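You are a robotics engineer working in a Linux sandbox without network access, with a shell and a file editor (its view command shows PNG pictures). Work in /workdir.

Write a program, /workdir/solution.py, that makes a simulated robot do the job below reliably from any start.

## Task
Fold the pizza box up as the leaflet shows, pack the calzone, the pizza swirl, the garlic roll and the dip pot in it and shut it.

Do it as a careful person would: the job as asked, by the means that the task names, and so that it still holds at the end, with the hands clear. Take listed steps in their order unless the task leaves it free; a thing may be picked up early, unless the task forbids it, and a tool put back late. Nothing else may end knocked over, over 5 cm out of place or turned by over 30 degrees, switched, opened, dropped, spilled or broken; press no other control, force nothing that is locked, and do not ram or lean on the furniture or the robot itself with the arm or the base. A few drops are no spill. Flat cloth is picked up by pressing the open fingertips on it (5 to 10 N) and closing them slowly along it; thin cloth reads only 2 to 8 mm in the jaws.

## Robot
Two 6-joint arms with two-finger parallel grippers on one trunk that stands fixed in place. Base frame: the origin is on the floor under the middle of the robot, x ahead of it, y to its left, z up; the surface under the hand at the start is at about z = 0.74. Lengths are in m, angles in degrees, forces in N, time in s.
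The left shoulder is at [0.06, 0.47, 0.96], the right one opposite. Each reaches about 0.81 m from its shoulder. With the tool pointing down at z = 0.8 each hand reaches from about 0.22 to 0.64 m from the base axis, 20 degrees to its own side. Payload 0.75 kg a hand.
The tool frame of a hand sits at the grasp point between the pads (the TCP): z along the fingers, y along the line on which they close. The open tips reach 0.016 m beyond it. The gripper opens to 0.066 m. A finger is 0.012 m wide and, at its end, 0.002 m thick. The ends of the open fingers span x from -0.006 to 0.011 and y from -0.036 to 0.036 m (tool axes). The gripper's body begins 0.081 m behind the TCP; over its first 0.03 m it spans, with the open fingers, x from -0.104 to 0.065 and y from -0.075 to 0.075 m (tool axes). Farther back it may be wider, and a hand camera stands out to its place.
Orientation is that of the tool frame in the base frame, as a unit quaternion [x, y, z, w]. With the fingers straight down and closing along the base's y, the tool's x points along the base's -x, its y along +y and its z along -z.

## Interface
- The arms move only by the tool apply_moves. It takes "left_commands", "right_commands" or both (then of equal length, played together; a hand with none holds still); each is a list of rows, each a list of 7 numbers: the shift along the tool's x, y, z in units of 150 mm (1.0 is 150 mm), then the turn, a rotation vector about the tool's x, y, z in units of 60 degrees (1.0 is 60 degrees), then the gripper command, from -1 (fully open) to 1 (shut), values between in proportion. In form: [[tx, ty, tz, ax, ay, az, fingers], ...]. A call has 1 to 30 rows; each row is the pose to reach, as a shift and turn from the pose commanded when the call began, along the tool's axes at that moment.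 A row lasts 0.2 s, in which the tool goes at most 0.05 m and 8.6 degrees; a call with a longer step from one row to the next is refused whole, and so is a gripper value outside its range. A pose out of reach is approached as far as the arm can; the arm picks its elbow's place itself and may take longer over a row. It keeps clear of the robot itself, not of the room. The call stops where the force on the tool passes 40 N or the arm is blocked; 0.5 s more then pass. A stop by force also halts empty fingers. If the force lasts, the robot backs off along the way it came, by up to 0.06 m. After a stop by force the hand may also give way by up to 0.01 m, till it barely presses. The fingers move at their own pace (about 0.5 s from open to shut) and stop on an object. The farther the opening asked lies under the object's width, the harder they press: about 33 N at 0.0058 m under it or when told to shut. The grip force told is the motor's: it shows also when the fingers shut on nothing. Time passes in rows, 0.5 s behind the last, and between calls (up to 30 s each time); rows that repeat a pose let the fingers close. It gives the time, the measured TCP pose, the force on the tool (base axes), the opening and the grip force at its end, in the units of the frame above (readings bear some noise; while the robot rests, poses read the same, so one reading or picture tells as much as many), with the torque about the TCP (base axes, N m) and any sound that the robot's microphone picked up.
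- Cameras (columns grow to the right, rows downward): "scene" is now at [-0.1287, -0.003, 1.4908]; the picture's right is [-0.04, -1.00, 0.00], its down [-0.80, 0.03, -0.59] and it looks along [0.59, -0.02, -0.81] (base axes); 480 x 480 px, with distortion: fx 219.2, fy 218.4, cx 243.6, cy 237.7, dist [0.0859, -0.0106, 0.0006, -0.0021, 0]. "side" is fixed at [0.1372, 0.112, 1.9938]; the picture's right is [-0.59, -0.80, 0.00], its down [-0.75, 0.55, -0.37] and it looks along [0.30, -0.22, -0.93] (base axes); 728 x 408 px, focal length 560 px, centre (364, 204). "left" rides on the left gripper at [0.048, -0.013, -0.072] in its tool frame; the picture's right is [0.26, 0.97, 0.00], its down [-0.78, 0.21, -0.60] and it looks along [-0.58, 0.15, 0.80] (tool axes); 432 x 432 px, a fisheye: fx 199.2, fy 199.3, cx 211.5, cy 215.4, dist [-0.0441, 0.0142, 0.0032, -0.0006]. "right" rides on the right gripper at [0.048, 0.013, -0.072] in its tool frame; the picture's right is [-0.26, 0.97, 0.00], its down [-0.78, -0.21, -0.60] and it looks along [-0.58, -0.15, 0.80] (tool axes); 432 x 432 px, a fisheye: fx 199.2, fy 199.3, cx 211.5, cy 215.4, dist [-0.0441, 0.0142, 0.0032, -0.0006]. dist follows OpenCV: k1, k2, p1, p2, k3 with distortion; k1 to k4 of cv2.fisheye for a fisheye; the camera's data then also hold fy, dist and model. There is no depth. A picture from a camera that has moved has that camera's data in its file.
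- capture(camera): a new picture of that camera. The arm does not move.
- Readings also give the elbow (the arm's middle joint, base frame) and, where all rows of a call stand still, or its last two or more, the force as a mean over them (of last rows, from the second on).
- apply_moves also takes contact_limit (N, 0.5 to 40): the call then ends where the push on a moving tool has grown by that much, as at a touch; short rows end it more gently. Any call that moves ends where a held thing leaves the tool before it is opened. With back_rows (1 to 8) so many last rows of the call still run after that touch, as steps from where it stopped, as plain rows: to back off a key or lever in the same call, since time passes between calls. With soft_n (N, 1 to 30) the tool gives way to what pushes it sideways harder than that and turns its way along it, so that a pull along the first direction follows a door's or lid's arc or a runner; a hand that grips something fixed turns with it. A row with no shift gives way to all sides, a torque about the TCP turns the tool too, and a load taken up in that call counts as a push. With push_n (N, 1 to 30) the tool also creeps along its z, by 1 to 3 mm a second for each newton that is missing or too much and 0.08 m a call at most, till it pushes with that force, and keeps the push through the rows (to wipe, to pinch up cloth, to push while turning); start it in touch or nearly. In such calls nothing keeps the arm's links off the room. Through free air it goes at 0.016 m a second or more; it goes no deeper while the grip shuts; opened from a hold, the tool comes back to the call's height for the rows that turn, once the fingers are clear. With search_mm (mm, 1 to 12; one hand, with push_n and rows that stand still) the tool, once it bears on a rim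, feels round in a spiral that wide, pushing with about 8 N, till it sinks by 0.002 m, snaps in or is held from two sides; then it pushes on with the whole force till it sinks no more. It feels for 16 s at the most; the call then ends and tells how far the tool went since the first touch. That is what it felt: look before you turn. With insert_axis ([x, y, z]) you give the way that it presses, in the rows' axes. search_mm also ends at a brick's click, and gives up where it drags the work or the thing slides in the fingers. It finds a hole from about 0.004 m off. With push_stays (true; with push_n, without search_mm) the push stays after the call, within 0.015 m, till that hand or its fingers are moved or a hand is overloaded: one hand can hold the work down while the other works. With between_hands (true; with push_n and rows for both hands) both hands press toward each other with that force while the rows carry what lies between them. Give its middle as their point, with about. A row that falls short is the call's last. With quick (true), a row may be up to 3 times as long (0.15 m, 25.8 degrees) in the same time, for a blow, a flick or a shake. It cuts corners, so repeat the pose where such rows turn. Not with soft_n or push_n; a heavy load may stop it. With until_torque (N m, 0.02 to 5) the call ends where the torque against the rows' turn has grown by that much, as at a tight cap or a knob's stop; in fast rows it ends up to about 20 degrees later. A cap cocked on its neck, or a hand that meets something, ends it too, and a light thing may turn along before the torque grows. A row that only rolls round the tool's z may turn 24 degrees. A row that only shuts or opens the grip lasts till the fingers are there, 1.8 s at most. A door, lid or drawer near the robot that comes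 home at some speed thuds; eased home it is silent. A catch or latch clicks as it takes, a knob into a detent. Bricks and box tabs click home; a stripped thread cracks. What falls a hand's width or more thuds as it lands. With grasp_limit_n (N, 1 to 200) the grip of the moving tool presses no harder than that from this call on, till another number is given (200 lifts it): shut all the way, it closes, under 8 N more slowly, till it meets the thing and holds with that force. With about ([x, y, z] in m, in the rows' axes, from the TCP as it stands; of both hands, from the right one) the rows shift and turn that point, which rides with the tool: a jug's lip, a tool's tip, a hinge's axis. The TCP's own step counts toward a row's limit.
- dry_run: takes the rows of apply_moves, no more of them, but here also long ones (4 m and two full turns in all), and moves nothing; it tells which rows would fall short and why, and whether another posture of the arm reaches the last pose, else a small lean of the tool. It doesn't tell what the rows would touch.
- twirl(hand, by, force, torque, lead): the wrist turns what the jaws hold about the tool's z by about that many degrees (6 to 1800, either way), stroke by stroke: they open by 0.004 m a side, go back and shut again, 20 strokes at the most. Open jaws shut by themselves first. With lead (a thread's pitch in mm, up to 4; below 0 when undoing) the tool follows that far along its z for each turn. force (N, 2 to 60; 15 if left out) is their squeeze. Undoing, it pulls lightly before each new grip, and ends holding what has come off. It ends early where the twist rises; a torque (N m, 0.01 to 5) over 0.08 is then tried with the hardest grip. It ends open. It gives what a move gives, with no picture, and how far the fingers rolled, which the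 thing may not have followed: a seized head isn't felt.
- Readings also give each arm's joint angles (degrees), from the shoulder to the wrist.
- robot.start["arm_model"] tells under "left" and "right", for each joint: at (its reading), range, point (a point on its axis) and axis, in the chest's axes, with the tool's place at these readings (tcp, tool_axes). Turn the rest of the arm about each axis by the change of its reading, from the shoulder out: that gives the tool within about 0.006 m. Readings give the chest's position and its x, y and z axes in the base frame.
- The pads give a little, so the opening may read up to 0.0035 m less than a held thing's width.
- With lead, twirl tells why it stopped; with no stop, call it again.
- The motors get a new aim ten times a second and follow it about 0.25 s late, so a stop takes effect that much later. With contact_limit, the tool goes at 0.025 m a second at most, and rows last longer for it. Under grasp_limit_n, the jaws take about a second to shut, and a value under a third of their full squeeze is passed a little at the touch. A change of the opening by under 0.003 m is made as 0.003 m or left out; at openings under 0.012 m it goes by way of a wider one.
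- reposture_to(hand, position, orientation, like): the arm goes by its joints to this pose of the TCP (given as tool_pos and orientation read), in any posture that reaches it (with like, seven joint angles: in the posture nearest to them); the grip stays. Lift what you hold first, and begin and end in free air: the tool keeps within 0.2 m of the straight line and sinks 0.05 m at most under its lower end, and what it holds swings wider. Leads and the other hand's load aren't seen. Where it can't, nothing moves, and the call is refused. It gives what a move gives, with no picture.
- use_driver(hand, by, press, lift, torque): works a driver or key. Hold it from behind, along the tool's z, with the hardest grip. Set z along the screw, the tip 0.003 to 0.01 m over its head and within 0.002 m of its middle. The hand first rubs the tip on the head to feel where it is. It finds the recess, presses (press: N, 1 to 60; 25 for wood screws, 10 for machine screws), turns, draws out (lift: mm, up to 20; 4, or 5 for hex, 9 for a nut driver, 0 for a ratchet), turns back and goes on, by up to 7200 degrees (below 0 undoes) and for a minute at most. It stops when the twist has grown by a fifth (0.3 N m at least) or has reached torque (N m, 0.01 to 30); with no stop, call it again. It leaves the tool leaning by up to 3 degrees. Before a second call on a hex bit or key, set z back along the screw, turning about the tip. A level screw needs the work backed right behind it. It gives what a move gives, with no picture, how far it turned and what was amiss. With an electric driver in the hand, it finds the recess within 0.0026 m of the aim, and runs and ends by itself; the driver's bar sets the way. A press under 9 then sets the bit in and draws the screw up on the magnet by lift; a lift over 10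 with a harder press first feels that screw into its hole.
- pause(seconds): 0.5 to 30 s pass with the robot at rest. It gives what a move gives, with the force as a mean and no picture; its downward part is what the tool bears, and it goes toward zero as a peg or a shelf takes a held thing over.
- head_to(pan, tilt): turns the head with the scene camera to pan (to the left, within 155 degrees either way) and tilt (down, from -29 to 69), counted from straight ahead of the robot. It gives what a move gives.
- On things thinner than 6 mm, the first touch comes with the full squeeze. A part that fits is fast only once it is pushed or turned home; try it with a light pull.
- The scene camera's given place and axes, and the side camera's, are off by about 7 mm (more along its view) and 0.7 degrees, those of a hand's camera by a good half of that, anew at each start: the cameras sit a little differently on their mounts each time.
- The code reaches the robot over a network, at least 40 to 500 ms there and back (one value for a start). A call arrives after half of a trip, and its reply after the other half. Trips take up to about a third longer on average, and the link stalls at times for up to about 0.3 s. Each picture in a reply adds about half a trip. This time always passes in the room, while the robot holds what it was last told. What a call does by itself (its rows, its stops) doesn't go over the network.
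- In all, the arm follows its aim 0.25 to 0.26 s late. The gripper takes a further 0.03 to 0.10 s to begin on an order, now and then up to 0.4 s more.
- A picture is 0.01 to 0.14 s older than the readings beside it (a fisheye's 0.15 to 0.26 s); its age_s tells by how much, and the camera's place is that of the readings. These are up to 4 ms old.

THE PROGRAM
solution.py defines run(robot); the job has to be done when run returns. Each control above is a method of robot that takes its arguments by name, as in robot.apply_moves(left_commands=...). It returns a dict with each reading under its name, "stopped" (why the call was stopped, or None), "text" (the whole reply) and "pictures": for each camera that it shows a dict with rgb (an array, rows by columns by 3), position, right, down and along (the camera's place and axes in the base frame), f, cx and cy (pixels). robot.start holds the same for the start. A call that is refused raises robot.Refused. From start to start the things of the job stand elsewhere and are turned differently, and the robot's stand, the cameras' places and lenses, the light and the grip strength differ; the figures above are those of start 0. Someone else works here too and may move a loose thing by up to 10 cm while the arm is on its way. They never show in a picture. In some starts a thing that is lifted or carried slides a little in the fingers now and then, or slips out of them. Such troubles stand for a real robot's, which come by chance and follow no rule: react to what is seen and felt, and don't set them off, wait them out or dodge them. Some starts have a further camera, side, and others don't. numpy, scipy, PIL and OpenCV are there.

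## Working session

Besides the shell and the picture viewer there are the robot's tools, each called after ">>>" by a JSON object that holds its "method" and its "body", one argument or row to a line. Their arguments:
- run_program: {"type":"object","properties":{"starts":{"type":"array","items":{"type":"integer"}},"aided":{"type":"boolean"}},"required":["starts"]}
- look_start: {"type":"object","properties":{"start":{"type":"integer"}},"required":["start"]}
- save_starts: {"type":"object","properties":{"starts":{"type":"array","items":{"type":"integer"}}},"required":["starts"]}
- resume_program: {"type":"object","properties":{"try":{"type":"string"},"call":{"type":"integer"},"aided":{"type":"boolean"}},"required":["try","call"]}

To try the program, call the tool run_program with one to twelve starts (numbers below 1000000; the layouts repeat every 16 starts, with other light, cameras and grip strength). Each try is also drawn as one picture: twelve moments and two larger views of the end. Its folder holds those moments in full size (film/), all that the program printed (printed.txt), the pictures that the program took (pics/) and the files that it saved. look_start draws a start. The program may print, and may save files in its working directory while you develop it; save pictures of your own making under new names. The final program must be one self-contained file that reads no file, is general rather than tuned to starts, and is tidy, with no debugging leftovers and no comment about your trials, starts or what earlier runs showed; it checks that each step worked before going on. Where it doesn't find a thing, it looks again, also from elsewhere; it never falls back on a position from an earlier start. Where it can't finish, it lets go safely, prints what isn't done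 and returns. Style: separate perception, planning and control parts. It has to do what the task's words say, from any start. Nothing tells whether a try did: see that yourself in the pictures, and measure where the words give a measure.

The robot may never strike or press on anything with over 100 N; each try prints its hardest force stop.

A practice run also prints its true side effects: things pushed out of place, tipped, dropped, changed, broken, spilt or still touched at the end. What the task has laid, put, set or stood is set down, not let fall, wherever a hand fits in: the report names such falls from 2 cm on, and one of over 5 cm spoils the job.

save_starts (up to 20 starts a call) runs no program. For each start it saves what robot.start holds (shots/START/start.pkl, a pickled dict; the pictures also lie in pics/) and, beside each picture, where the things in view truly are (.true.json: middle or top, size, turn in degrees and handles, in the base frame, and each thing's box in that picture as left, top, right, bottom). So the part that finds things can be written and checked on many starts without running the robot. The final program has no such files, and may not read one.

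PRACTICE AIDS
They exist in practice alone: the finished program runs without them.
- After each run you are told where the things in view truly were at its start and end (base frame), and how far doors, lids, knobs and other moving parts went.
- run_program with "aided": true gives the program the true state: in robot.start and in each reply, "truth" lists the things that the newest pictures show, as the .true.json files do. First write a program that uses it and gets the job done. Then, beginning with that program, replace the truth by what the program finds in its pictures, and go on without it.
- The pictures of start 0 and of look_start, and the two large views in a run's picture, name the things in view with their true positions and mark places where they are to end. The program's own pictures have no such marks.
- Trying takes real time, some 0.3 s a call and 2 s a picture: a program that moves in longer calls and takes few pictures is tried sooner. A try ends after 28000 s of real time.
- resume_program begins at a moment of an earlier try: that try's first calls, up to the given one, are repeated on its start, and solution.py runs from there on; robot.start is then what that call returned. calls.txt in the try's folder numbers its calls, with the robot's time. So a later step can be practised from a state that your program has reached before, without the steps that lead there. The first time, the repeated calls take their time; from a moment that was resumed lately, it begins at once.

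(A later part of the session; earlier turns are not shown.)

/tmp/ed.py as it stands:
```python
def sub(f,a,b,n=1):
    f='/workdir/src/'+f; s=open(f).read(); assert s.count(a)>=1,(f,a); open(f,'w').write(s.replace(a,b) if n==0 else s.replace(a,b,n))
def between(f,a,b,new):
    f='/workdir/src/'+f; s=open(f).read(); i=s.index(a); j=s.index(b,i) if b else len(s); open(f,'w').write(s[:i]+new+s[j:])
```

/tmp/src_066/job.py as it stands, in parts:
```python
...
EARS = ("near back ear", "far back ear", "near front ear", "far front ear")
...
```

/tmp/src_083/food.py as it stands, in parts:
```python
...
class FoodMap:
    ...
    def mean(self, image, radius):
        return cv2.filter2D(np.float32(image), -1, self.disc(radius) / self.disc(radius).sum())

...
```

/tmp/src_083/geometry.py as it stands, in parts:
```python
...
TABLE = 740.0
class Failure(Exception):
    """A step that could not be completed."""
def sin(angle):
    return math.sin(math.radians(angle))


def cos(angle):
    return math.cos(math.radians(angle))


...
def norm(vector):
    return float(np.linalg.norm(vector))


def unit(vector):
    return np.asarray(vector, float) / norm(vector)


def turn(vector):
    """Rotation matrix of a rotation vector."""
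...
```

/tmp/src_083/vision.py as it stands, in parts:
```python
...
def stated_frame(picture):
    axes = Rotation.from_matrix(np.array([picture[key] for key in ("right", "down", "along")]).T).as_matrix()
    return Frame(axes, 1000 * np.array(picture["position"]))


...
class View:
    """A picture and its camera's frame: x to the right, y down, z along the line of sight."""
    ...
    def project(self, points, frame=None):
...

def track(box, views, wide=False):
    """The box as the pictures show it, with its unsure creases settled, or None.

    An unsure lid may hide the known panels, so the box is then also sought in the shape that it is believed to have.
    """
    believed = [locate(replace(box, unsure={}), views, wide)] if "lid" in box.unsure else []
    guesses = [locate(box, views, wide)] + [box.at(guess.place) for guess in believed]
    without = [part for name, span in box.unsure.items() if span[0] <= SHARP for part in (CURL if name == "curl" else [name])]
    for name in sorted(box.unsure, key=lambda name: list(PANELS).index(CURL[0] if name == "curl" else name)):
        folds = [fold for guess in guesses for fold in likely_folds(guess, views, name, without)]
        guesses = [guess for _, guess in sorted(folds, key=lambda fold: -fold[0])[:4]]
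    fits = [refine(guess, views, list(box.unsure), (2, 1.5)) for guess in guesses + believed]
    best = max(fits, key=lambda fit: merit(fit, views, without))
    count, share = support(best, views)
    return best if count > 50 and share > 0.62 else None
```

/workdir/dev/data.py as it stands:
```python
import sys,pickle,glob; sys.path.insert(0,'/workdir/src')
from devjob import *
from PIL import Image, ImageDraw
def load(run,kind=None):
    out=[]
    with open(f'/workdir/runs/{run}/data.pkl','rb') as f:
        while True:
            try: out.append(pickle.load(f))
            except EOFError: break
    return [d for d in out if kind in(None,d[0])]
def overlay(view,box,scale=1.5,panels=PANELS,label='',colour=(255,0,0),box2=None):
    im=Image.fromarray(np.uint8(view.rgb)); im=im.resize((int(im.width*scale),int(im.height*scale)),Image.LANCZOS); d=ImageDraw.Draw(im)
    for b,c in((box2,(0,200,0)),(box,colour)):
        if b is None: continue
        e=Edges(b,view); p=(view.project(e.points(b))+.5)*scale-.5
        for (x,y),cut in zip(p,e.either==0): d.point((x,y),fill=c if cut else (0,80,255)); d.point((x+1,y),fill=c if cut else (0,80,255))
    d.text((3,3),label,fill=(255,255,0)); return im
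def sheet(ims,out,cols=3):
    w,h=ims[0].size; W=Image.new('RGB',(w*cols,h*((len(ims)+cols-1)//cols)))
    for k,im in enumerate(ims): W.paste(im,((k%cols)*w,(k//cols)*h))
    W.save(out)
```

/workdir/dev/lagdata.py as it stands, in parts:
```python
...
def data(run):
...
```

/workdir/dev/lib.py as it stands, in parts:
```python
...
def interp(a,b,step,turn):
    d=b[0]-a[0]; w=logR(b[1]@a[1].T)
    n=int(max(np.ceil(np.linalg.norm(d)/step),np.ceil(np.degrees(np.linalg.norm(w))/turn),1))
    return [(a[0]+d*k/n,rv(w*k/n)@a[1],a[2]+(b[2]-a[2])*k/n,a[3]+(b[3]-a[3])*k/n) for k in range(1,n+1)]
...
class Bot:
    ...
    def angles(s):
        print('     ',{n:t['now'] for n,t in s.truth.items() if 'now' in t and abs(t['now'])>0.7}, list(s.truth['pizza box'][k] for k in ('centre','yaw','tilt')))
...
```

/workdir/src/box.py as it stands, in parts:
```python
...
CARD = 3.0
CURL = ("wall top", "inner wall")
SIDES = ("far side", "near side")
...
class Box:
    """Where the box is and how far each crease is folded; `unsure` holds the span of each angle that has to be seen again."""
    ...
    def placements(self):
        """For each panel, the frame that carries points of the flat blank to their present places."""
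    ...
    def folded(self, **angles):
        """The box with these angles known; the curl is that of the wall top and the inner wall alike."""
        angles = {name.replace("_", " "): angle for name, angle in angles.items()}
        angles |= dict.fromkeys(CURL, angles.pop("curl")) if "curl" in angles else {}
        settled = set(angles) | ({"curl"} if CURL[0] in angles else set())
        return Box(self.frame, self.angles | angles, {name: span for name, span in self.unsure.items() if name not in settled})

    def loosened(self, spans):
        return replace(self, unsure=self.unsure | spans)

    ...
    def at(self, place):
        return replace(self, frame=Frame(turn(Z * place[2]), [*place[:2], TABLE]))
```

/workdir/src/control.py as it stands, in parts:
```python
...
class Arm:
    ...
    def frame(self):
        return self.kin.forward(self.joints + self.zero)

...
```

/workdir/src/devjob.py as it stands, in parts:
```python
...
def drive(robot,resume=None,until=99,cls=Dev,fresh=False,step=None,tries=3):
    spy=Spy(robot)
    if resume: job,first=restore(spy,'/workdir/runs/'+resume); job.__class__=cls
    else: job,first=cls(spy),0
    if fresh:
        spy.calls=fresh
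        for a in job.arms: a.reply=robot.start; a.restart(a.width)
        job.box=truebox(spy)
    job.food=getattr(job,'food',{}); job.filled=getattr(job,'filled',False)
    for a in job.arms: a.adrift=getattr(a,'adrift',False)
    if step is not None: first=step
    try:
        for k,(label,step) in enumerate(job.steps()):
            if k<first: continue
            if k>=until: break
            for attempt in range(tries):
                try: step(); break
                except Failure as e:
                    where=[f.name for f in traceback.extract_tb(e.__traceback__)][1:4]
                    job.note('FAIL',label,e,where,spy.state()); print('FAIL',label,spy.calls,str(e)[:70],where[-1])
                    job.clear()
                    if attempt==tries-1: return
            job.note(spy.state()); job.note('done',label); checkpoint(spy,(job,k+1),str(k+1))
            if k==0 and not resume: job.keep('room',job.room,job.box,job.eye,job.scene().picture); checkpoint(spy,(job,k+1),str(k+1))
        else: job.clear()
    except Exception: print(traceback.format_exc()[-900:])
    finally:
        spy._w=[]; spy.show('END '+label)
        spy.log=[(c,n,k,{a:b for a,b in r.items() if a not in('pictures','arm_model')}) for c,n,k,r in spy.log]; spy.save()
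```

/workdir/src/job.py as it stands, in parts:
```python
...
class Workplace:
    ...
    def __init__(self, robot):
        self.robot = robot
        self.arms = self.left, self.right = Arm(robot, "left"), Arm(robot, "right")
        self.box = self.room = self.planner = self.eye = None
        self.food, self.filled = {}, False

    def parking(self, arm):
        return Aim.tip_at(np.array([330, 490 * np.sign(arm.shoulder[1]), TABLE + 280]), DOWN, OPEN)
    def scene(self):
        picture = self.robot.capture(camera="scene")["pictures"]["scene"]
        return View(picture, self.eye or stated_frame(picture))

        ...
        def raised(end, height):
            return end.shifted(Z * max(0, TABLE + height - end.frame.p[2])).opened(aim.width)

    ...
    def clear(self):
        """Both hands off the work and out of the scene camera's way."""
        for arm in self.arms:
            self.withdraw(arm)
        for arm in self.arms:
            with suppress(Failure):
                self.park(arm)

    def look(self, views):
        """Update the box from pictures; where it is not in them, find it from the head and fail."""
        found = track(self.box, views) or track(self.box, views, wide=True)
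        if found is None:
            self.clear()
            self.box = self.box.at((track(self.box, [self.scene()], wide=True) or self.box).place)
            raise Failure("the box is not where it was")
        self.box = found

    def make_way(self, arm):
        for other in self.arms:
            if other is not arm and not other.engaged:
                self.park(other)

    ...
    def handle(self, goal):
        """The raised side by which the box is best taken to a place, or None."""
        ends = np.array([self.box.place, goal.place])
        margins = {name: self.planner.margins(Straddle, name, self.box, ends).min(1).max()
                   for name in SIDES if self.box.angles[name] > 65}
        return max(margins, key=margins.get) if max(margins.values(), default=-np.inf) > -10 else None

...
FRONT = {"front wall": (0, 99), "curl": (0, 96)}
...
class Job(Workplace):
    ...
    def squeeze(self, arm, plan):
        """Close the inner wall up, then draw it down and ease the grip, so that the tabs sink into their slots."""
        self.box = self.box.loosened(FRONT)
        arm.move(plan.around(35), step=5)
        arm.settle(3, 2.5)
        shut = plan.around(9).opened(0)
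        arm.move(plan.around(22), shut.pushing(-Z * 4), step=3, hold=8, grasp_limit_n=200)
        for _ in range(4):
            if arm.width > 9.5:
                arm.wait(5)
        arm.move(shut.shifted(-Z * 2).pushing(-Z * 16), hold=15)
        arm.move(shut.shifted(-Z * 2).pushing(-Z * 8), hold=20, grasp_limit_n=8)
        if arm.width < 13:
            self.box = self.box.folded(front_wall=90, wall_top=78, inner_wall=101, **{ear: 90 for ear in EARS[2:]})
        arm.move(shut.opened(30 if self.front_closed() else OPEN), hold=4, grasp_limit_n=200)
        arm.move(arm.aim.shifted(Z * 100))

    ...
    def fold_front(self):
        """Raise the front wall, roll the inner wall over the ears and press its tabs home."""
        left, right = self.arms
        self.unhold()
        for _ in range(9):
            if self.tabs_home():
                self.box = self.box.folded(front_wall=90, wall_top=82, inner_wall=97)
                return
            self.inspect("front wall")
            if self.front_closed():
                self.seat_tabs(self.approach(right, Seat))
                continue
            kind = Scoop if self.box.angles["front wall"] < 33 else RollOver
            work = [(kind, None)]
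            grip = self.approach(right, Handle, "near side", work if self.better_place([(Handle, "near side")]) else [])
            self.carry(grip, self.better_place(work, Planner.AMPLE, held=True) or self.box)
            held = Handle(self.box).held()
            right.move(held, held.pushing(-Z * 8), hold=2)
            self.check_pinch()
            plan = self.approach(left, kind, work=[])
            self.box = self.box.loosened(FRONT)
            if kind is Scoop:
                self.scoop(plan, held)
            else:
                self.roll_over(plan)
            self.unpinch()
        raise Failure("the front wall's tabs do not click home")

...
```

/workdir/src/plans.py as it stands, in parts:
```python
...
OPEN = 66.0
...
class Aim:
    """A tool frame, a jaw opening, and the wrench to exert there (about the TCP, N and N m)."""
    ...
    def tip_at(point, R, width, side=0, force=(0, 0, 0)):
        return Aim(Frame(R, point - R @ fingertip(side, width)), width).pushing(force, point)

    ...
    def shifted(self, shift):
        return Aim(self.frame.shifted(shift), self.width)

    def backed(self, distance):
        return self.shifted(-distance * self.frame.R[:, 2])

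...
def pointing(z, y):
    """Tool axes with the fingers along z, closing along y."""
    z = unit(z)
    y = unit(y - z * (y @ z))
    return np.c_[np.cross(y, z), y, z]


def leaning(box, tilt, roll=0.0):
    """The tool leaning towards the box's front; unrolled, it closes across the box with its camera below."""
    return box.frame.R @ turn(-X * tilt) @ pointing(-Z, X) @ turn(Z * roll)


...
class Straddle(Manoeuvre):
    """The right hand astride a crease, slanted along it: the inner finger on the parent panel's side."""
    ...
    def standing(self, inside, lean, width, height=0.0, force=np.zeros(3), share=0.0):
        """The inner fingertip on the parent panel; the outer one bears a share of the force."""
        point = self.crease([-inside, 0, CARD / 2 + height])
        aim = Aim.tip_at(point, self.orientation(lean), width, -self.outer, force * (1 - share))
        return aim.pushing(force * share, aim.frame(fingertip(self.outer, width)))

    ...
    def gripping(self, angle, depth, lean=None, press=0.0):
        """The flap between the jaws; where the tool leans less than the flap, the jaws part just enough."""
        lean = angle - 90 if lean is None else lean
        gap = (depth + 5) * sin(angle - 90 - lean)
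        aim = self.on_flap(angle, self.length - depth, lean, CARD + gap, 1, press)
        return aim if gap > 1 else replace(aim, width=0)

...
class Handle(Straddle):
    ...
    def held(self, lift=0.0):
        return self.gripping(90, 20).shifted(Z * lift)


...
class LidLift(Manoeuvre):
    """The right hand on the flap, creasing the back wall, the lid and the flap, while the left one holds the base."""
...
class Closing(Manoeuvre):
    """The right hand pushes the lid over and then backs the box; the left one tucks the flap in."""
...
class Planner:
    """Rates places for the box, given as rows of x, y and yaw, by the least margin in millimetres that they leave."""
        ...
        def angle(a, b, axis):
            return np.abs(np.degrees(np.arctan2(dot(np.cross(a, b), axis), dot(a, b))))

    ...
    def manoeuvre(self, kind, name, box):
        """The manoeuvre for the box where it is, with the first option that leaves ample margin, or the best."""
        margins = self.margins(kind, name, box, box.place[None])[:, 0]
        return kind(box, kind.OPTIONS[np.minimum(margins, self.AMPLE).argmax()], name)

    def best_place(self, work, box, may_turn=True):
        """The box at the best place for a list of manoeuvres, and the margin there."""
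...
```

```bash
cd /workdir; cat > /tmp/lf.py <<'E'
import sys,json; sys.path.insert(0,'/workdir/dev')
from data import *
# rectify the leaflet from the hand pictures that see it best
c=np.array([614,-323.]); yaw=5
R=turn(Z*yaw); foot=np.array([*c,TABLE])-R[:,0]*92
up=unit(R@[0.3,0,1]); side=-R[:,1]
u,v=np.meshgrid(np.arange(-225,225,.3),np.arange(290,-5,-.3))
P=foot+u[...,None]*side+v[...,None]*up
best=[]
for f in glob.glob('/workdir/runs/086_start106/pics/*_[rl]*.json')+glob.glob('/workdir/runs/086_start122/pics/*_[rl]*.json'):
    d=json.load(open(f)); d['rgb']=np.array(Image.open(f[:-4]+'png').convert('RGB')); w=View(d,stated_frame(d))
    px=w.project(P[::30,::30]); ok=View.at(w.usable,px)>.5
    if ok.mean()>.6:
        a=np.linalg.norm(np.diff(px,axis=0),axis=2)[:,1:]*np.linalg.norm(np.diff(px,axis=1),axis=2)[1:]
        best.append((np.sqrt(a)[ok[1:,1:]].sum()*ok.mean()**2,f,w))
best.sort(key=lambda b:-b[0])
ims=[Image.fromarray(np.uint8(cv2.remap(w.rgb,w.project(P).astype(np.float32),None,cv2.INTER_CUBIC).clip(0,255))).resize((900,590)) for _,f,w in best[:12:3]]
print([b[1][-22:] for b in best[:12:3]]); sheet(ims,'/tmp/m.png',2)
E
python /tmp/lf.py
```

```text
['106/pics/028_left.json', '22/pics/1156_left.json', '22/pics/1150_left.json', '22/pics/819_right.json']
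```

View /tmp/m.png

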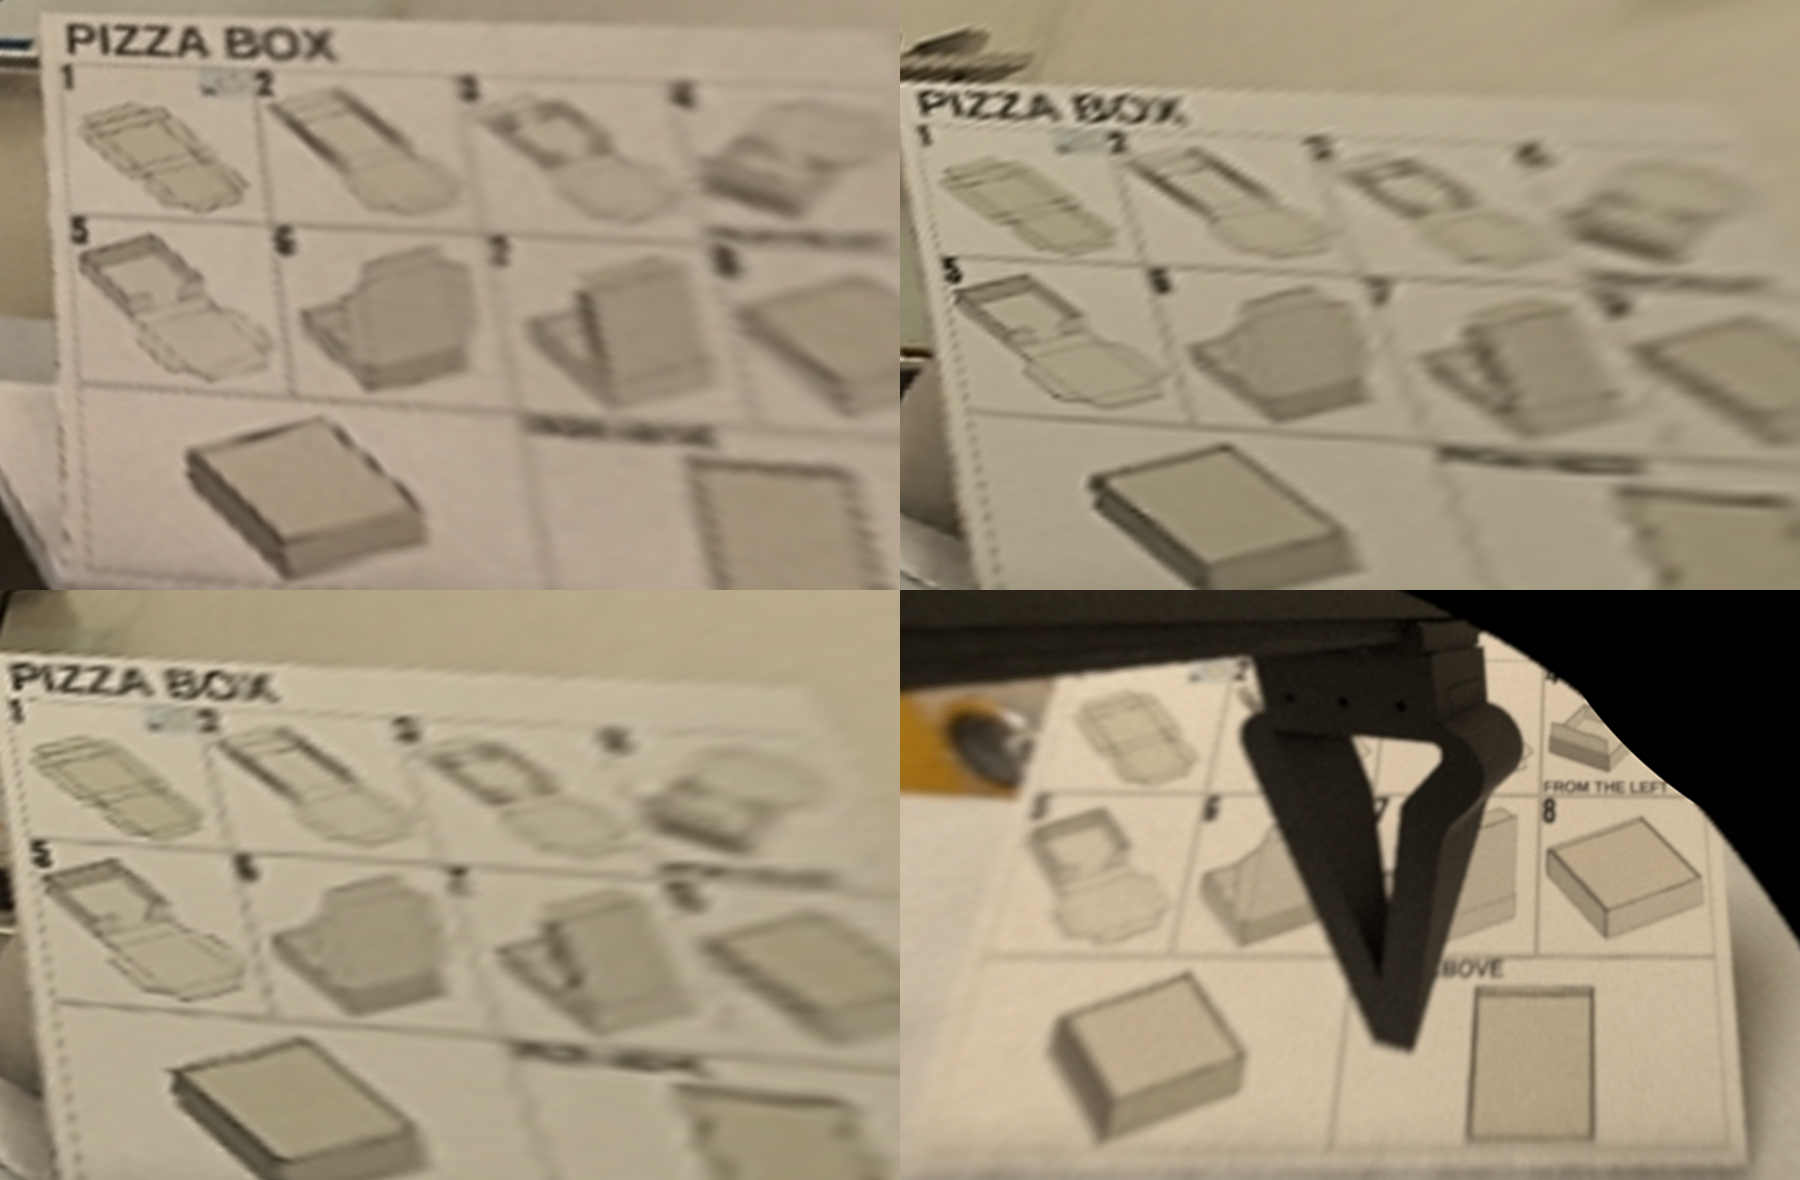

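```bash
cd /workdir; cp -r src dev/src_086; cat > /tmp/e.py <<'E'
exec(open('/tmp/ed.py').read())
sub('vision.py',"def track(box, views, wide=False):","def track(box, views, wide=False, least=0.62):")
sub('vision.py','''or None.

    An unsure''','''or None if they confirm too few edges.

    An unsure''')
sub('vision.py',"share > 0.62 else","share > least else")
sub('job.py',"""        self.food, self.filled = {}, False
""","""        self.food, self.filled = {}, False
        self.doubts, self.misses = {}, 0
""")
between('job.py',"    def look(self, views):","    def make_way",'''    def look(self, views):
        """Update the box from pictures. Where it is not in them, doubt the creases seen last, find it from the head and fail."""
        least = 0.62 - 0.04 * min(self.misses, 3)
        found = track(self.box, views, False, least) or track(self.box, views, True, least)
        if found is None:
            self.clear()
            self.box, self.misses = self.box.loosened(self.doubts | self.box.unsure), self.misses + 1
            self.box = self.box.at((track(self.box, [self.scene()], wide=True) or self.box).place)
            raise Failure("the box is not where it was")
        self.box, self.doubts, self.misses = found, self.box.unsure or self.doubts, 0

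''')
sub('job.py',"""        if arm.width < 13:
            self.box = self.box.folded(front_wall=90, wall_top=78, inner_wall=101, **{ear: 90 for ear in EARS[2:]})
""","""        if arm.width < 13:
            self.box = self.box.folded(front_wall=90, wall_top=78, inner_wall=101, **{ear: 90 for ear in EARS[2:]}).loosened(FRONT)
""")
sub('job.py',"""                self.box = self.box.folded(front_wall=90, wall_top=82, inner_wall=97)
""","""                self.box, self.doubts = self.box.folded(front_wall=90, wall_top=82, inner_wall=97), {}
""")
sub('devjob.py',"job.filled=getattr(job,'filled',False)","job.filled=getattr(job,'filled',False); job.doubts=getattr(job,'doubts',{}); job.misses=0")
E
python /tmp/e.py; grep -n "def look" -A14 src/job.py; cat /tmp/ed.py; grep -l "station Seat\|look.*FW 9" runs/0[78]*/detail.txt
cat > /tmp/cl.py <<'E'
import sys; sys.path.insert(0,'/workdir/dev')
from data import *
n=0
for p in sorted(glob.glob('/workdir/runs/08[345]*/data.pkl')):
    run=p.split('/')[-2]
    L=[d for d in load(run,'look') if d[4].angles['front wall']>85 and d[4].angles['inner wall']>85 and d[4].angles['back wall']<5]
    for _,c,vs,box,t in [d for d in L if len(d[2])==2][:1]+[d for d in L if box_front_seen(d)][:0] if 0 else [d for d in L if len(d[2])==2][:1]:
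        b=box.folded(front_wall=90,wall_top=78,inner_wall=101).loosened(FRONT); f=track(b,[View(*v) for v in vs])
        print(run,c,None if f is None else (round(f.angles['front wall']),round(f.angle('curl'))),end='; ')
E
python /tmp/cl.py
```

```text
117:    def look(self, views):
118-        """Update the box from pictures. Where it is not in them, doubt the creases seen last, find it from the head and fail."""
119-        least = 0.62 - 0.04 * min(self.misses, 3)
120-        found = track(self.box, views, False, least) or track(self.box, views, True, least)
121-        if found is None:
122-            self.clear()
123-            self.box, self.misses = self.box.loosened(self.doubts | self.box.unsure), self.misses + 1
124-            self.box = self.box.at((track(self.box, [self.scene()], wide=True) or self.box).place)
125-            raise Failure("the box is not where it was")
126-        self.box, self.doubts, self.misses = found, self.box.unsure or self.doubts, 0
127-
128-    def make_way(self, arm):
129-        for other in self.arms:
130-            if other is not arm and not other.engaged:
131-                self.park(other)
def sub(f,a,b,n=1):
    f='/workdir/src/'+f; s=open(f).read(); assert s.count(a)>=1,(f,a); open(f,'w').write(s.replace(a,b) if n==0 else s.replace(a,b,n))
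def between(f,a,b,new):
    f='/workdir/src/'+f; s=open(f).read(); i=s.index(a); j=s.index(b,i) if b else len(s); open(f,'w').write(s[:i]+new+s[j:])
083_start49 585 (98, 92); 083_start51 756 (81, 89); 083_start52 680 (73, 84); 083_start54 616 (27, 59); 083_start55 644 (82, 84); 083_start57 647 (81, 86); 083_start59 706 (72, 85); 084_start64 701 (83, 88); 084_start66 735 (73, 85); 084_start67 650 (99, 51); 084_start69 705 (99, 93); 084_start72 711 (42, 57); 084_start76 596 (84, 92); 084_start77 638 (83, 88); 084_start78 751 (75, 87); 085_start74 654 (83, 87); 085_start79 640 (98, 50); 085_start81 622 (97, 93); 085_start83 639 (99, 48); 085_start84 594 (84, 88); 085_start86 639 (74, 86); 085_start87 617 (98, 93); 085_start89 637 (98, 50); 085_start91 663 (99, 48); 
```

```bash
cd /workdir; cat > /tmp/e.py <<'E'
exec(open('/tmp/ed.py').read())
sub('vision.py','''if "lid" in box.unsure else []''','''if {"lid", "curl"} & set(box.unsure) else []''')
sub('vision.py',"An unsure lid may hide the known panels, so","An unsure lid or front may hide the known panels, so")
E
python /tmp/e.py; python /tmp/cl.py; echo; cat > /tmp/cl2.py <<'E'
import sys; sys.path.insert(0,'/workdir/dev')
from data import *
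for p in sorted(glob.glob('/workdir/runs/0[678]*/data.pkl')):
    run=p.split('/')[-2]
    try: L=[d for d in load(run,'look') if len(d)==5 and d[4].angles['wall top']>25 and d[4].angles['back wall']<5 and (d[4].angles['front wall']<85 or 'front wall' in d[3].unsure)]
    except Exception: continue
    for _,c,vs,box,t in L:
        if len(vs)<2: continue
        b=box.folded(front_wall=90,wall_top=78,inner_wall=101).loosened(FRONT); f=track(b,[View(*v) for v in vs])
        print(run,c,'true',[round(t.angles[k]) for k in('front wall',*CURL)],None if f is None else (round(f.angles['front wall']),round(f.angle('curl'))))
E
python /tmp/cl2.py
```

```text
083_start49 585 (98, 92); 083_start51 756 (81, 89); 083_start52 680 (73, 84); 083_start54 616 (27, 59); 083_start55 644 (82, 84); 083_start57 647 (81, 86); 083_start59 706 (89, 60); 084_start64 701 (83, 88); 084_start66 735 (73, 85); 084_start67 650 (99, 51); 084_start69 705 (99, 93); 084_start72 711 (42, 57); 084_start76 596 (84, 92); 084_start77 638 (83, 88); 084_start78 751 (75, 84); 085_start74 654 (83, 87); 085_start79 640 (98, 50); 085_start81 622 (97, 93); 085_start83 639 (99, 48); 085_start84 594 (84, 88); 085_start86 639 (99, 51); 085_start87 617 (98, 93); 085_start89 637 (98, 50); 085_start91 663 (99, 48); 
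```

```bash
cd /workdir; cat > /tmp/e.py <<'E'
exec(open('/tmp/ed.py').read())
sub('vision.py','''if {"lid", "curl"} & set(box.unsure) else []''','''if "lid" in box.unsure else []''')
sub('vision.py',"An unsure lid or front may hide the known panels, so","An unsure lid may hide the known panels, so")
sub('job.py',"for ear in EARS[2:]}).loosened(FRONT)","for ear in EARS[2:]})")
E
python /tmp/e.py; cp /tmp/devsolution.py solution.py; cat solution.py; cat src/geometry.py | sed -n 40,140p; grep -h "done lock\|done fold the near wing\|done raise" runs/085_start{83,74,86,89}/detail.txt; python dev/log.py 085_start83 $(grep "done raise" runs/085_start83/detail.txt | awk '{print $1-26, $1+8}') BW,LID,FL
```

```text
import sys; sys.path.insert(0,'/workdir/src')
from devjob import *
def run(robot): drive(robot)


def unit(vector):
    return np.asarray(vector, float) / norm(vector)


def turn(vector):
    """Rotation matrix of a rotation vector."""
    angle = math.sqrt(vector[0] ** 2 + vector[1] ** 2 + vector[2] ** 2)
    if angle < 1e-12:
        return np.eye(3)
    x, y, z = vector[0] / angle, vector[1] / angle, vector[2] / angle
    cross = np.array([[0, -z, y], [z, 0, -x], [-y, x, 0]])
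    return np.eye(3) + sin(angle) * cross + (1 - cos(angle)) * cross @ cross


def turn_vector(matrix):
    return Rotation.from_matrix(matrix).as_rotvec(degrees=True)


class Frame:
    """A rigid placement: axes as the columns of R, origin p."""

    def __init__(self, R=None, p=None):
        self.R = np.eye(3) if R is None else np.asarray(R, float)
        self.p = np.zeros(3) if p is None else np.asarray(p, float)

    def __matmul__(self, other):
        return Frame(self.R @ other.R, self.R @ other.p + self.p)

    def __call__(self, points):
        return np.asarray(points, float) @ self.R.T + self.p

    def inverse(self):
        return Frame(self.R.T, -self.R.T @ self.p)

    def shifted(self, shift):
        return Frame(self.R, self.p + shift)

    @property
    def yaw(self):
        return atan2(self.R[1, 0], self.R[0, 0])

    @staticmethod
    def about(point, vector):
        R = turn(vector)
        return Frame(R, point - R @ point)


UPPER_ARM, FOREARM, WRIST = 306.0, 300.0, 200.0


def link_slopes(away):
    """The slopes in radians of the upper arm and the forearm, for wrists at these offsets from the shoulder."""
    distance = np.linalg.norm(away, axis=-1)
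    return [np.arcsin(away[..., 2] / distance)
            + sign * np.arccos(np.clip((distance ** 2 + own ** 2 - other ** 2) / (2 * own * distance), -1, 1))
            for sign, own, other in ((1, UPPER_ARM, FOREARM), (-1, FOREARM, UPPER_ARM))]


class Kinematics:
    """Forward and inverse kinematics of one arm."""

    JOINTS = [0, 1, 3, 4, 5, 6]

    def __init__(self, model, chest):
        self.at = np.array(model["at"])[self.JOINTS]
        self.limits = np.array(model["range"])[self.JOINTS]
        self.points = chest(1000 * np.array(model["point"])[self.JOINTS])
        self.axes = np.array([unit(a) for a in np.array(model["axis"])[self.JOINTS]]) @ chest.R.T
        axes = Rotation.from_matrix(np.array(model["tool_axes"]).T).as_matrix()
        self.tool = chest @ Frame(axes, 1000 * np.array(model["tcp"]))

    def chain(self, q):
        """The tool's frame, and each joint's place and axis."""
        frame, points, axes = Frame(), [], []
        for point, axis, angle in zip(self.points, self.axes, q - self.at):
            points.append(frame(point))
            axes.append(frame.R @ axis)
            frame = frame @ Frame.about(point, axis * angle)
        return frame @ self.tool, np.array(points), np.array(axes)

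    def forward(self, q):
        return self.chain(q)[0]

    def jacobian(self, q):
        """The tool's frame and its change per radian of each joint (metres, radians)."""
        tool, points, axes = self.chain(q)
        return tool, np.vstack([np.cross(axes, (tool.p - points) / 1000).T, axes.T])

    def inverse(self, goal, q):
        """Joint angles near q for this tool frame, and whether they reach it."""
        for _ in range(40):
            tool, J = self.jacobian(q)
            error = np.r_[(goal.p - tool.p) / 1000, np.radians(turn_vector(goal.R @ tool.R.T))]
            if norm(error) < 2e-6:
                break
            step = np.linalg.solve(J.T @ J + 1e-6 * np.eye(6), J.T @ error)
            step *= min(1, 0.3 / np.abs(step).max())
            q = np.clip(q + np.degrees(step), *self.limits.T)
        return q, norm(error) < 5e-4
585 t1172 done lock the front wall
850 t1697 done fold the near wing
1012 t2017 done raise the lid
604 t1135 done lock the front wall
887 t1644 done fold the near wing
1016 t1878 done raise the lid
588 t1061 done lock the front wall
870 t1547 done fold the near wing
1014 t1805 done raise the lid
583 t1104 done lock the front wall
873 t1642 done fold the near wing
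1017 t1912 done raise the lid
986 l2 322,-120,31 F8,-12,-7 w0/20 c-4,-3,13 FL=68 box=333,-156,741,y2,t0 
987 l2 313,-119,29 F8,-11,-7 w0/20 c-2,-3,13 
988 l6 313,-121,22 F-3,5,11 w0/20 c-7,11,-24 box=333,-157,741,y2,t0 
989 r5 346,-441,131 F1,-1,3 w66/0 c-3,-1,-4 
990 pause0.5 
992 r5 351,-502,66 F-6,3,2 w29/0 c2,-7,2 
993 r2 351,-505,69 F-1,1,-7 w29/0 c3,-8,7 
994 r2 355,-506,73 F8,-2,-4 w29/0 c-2,-5,4 
995 r4 352,-495,37 F1,-1,4 w29/0 c-4,-3,-1 
996 r2 352,-496,37 F3,-0,-7 w29/0 c0,-7,4 
997 r2 352,-498,38 F4,-0,-6 w29/0 c0,-7,5 
998 r7 353,-494,40 F5,-3,0 w2/25 c-2,-3,3 FL=75 
999 r9 344,-441,175 F1,3,-10 w2/25 c5,-4,8 FL=50 LID=11 box=332,-158,742,y2,t0 
1000 r9 339,-350,250 F-9,-4,-8 w2/25 c5,1,4 FL=28 LID=10 
1001 r9 336,-223,270 F-8,-10,-5 w2/25 c3,4,1 BW=88 FL=9 box=333,-157,741,y2,t0 
1002 r9 333,-128,232 F-10,-14,-4 w2/25 c3,2,-2 FL=-11 
1003 pause10 box=334,-157,741,y2,t0 
1004 r9 335,-183,260 F6,11,-1 w2/25 c2,-3,7 FL=2 
1005 r9 340,-304,254 F8,11,-4 w2/25 c3,-7,7 FL=45 LID=15 box=334,-157,742,y2,t0 
1006 r13 346,-393,156 F-2,4,0 w2/25 c0,-9,2 FL=124 LID=12 box=335,-157,741,y3,t0 
1007 pause10 LID=11 
1008 r9 342,-348,222 F-1,2,-10 w2/25 c3,-3,8 FL=75 box=334,-157,741,y3,t0 
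1009 r5 345,-352,226 F-1,0,-6 w24/0 c1,1,5 FL=73 LID=13 
1010 r4 342,-311,268 F-5,-9,-2 w24/0 c-1,4,-1 BW=42 
1011 l6 310,-120,100 F1,-1,-6 w0/19 c1,-5,19 
1012 r10 331,-492,298 F8,0,4 w66/0 c-2,0,2 
1013 l18 323,484,293 F8,0,3 w66/0 c-2,2,1 
1014 r23 442,-153,142 F1,1,4 w66/0 c-3,-1,-7 
1015 pause0.5 
1017 r4 430,-150,85 F2,-0,4 w26/0 c-5,-2,-7 
1018 r2 425,-150,81 F4,1,3 w26/0 c-5,0,-5 
1019 r2 424,-149,81 F2,1,-5 w26/0 c0,5,10 
1020 r4 425,-147,49 F2,0,4 w26/0 c-5,-2,-7 
```

```bash
cd /workdir; cat > /tmp/e.py <<'E'
exec(open('/tmp/ed.py').read())
between('plans.py',"class LidLift(Manoeuvre):","class Closing(Manoeuvre):",'''class LidLift(Manoeuvre):
    """The right hand on the flap, creasing the back wall and the lid, while the left one holds the base.

    The keys are angles of the back wall, the lid and the flap, and the seconds for which they are held.
    """

    DEPTH = 18.0
    KEYS = [(0, 0, 70, 0), (30, 8, 50, 0), (60, 8, 25, 0), (91, 8, 5, 0), (91, 38, -15, 10), (88, 22, -40, 0), (60, 16, -35, 0), (44, 15, -5, 0)]

    def aim(self, wall, lid, flap):
        return Straddle(self.box.folded(back_wall=wall, lid=lid), 0, "flap").gripping(flap, self.DEPTH)

    def start(self):
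        """The angles at which the flap is taken: it is pinched more upright than it stands where the table is near."""
        angles = self.box.angles
        return angles["back wall"], angles["lid"], max(angles["flap"], 75 - self.box.raised()), 0

    def hover(self):
        """Upright over the lid's end."""
        flat = Straddle(self.box.folded(back_wall=0, lid=0), 0, "flap")
        return flat.standing(70, 0, OPEN, 110).shifted(self.box.crease("flap").p - flat.crease.p)

    def hold(self):
        return Aim.tip_at(self.box.frame([-30, 20, CARD]), leaning(self.box, 38, -90), 0)

    def poses(self):
        return [self.hold()], [self.aim(*key[:3]) for key in self.KEYS]

    def states(self):
        return [self.box.folded(back_wall=wall, lid=lid) for wall, lid, _, _ in self.KEYS[:2]]


class FlapFold(LidLift):
    """Creasing the flap of the raised lid."""

    KEYS = [(40, 14, 10, 0), (45, 12, 60, 0), (35, 5, 129, 10), (44, 15, 76, 0)]

    def states(self):
        return [self.box]


class Wing(FlapFold):
    """The right hand on both faces of a wing from the raised lid's end; it slants more as the wing nears the lid."""

    OPTIONS = (0, 180)
    GOAL, SLANT = 150.0, 30.0

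    def aim(self, angle, width, slant=None):
        crease, end = self.box.crease(self.name), -self.box.placements()["lid"].R[:, 1]
        out, _, normal = (crease.R @ turn(-Y * angle)).T
        slant = np.interp(angle, [60, 135], [0, self.SLANT]) if slant is None else slant
        R = pointing(-end * cos(slant) - out * sin(slant), np.cross(end, out)) @ turn(Z * self.option)
        return Aim.tip_at(crease.p + end * 39 + out * 26, R, width)

    def hover(self):
        return self.aim(self.box.angles[self.name], OPEN).backed(80)

    def poses(self):
        return [self.hold()], [self.aim(0, OPEN).backed(80), self.aim(0, 50), *[self.aim(angle, 0) for angle in (50, 100, self.GOAL)]]


''')
E
python /tmp/e.py; cat > /tmp/w.py <<'E'
import sys; sys.path.insert(0,'/workdir/dev')
from data import *
np.set_printoptions(precision=0)
R=pickle.load(open('/tmp/rooms.pkl','rb'))
for n in range(16):
    room,box=R[n]; P=Planner(room,[np.array([60,470,960.]),np.array([60,-470,960.])])
    box=Box(box.frame).folded(**{k:90 for k in SIDES+EARS+CURL+('front wall',)}); up=box.folded(back_wall=40,lid=14,flap=5).at([330,-170,0])
    out=[]
    for work,b in(([(LidLift,None)],box.folded(flap=60).at([330,-170,0])),([(Wing,'near wing')],up),([(Wing,'far wing')],up),([(Wing,'near wing'),(Wing,'far wing'),(FlapFold,None)],up)):
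        g,m=P.best_place(work,b); out.append('%s %.0f'%(g.place,m))
    print(n,*out,[P.manoeuvre(Wing,w,g).option for w in('near wing','far wing')],sep=' | ')
E
python /tmp/w.py
```

```text
0 | [ 400. -140.   30.] 33 | [ 386. -147.    8.] 37 | [ 380. -140.   -2.] 34 | [ 400. -133.    2.] 29 | [0, 0]
1 | [ 340. -160.    6.] 46 | [ 347. -160.   12.] 44 | [ 366. -134.   -2.] 37 | [ 333. -180.   12.] 31 | [180, 180]
2 | [ 340. -160.    6.] 46 | [ 366. -147.   10.] 48 | [ 360. -134.   -2.] 39 | [ 333. -180.   12.] 31 | [180, 180]
3 | [ 333. -146.    4.] 34 | [ 366. -147.   10.] 48 | [ 380. -120.  -12.] 37 | [ 334. -166.   10.] 25 | [180, 180]
4 | [ 340. -160.    6.] 46 | [ 366. -147.   10.] 48 | [ 367. -134.   -2.] 45 | [ 333. -180.   12.] 31 | [180, 180]
5 | [ 340. -160.    6.] 46 | [ 347. -160.   12.] 44 | [ 353. -134.    0.] 37 | [ 406. -113.    2.] 37 | [0, 0]
6 | [ 373. -160.    8.] 32 | [ 393. -134.    8.] 45 | [ 387. -127.   -2.] 45 | [400. -87.   4.] 45 | [180, 0]
7 | [ 340. -160.    6.] 45 | [ 346. -160.   12.] 44 | [ 353. -147.   -2.] 37 | [ 406. -120.    2.] 36 | [0, 0]
8 | [ 340. -167.    0.] 30 | [ 333. -174.   12.] 36 | [ 334. -180.    2.] 30 | [ 327. -134.   10.] 13 | [180, 180]
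9 | [ 340. -160.    6.] 46 | [ 366. -147.   10.] 48 | [ 353. -134.    0.] 37 | [ 406. -113.    2.] 37 | [0, 0]
10 | [ 326. -180.    6.] 35 | [ 340. -173.   12.] 37 | [ 326. -180.    8.] 32 | [ 327. -180.   12.] 30 | [180, 180]
11 | [ 340. -167.   10.] 40 | [ 346. -167.   14.] 40 | [ 353. -147.   -2.] 37 | [ 333. -180.   12.] 31 | [180, 180]
12 | [ 333. -174.    8.] 38 | [ 347. -167.   16.] 39 | [ 353. -147.   -2.] 37 | [ 333. -180.   12.] 31 | [180, 180]
13 | [ 347. -160.    2.] 38 | [ 340. -167.   12.] 40 | [ 367. -140.   -8.] 36 | [ 327. -187.   10.] 24 | [180, 180]
14 | [ 400. -140.   30.] 35 | [ 393. -134.    8.] 45 | [ 386. -114.    0.] 48 | [400. -87.   4.] 45 | [180, 0]
15 | [ 340. -167.    0.] 30 | [ 340. -167.   12.] 37 | [ 327. -180.    6.] 32 | [ 320. -160.   12.] 22 | [180, 180]
```

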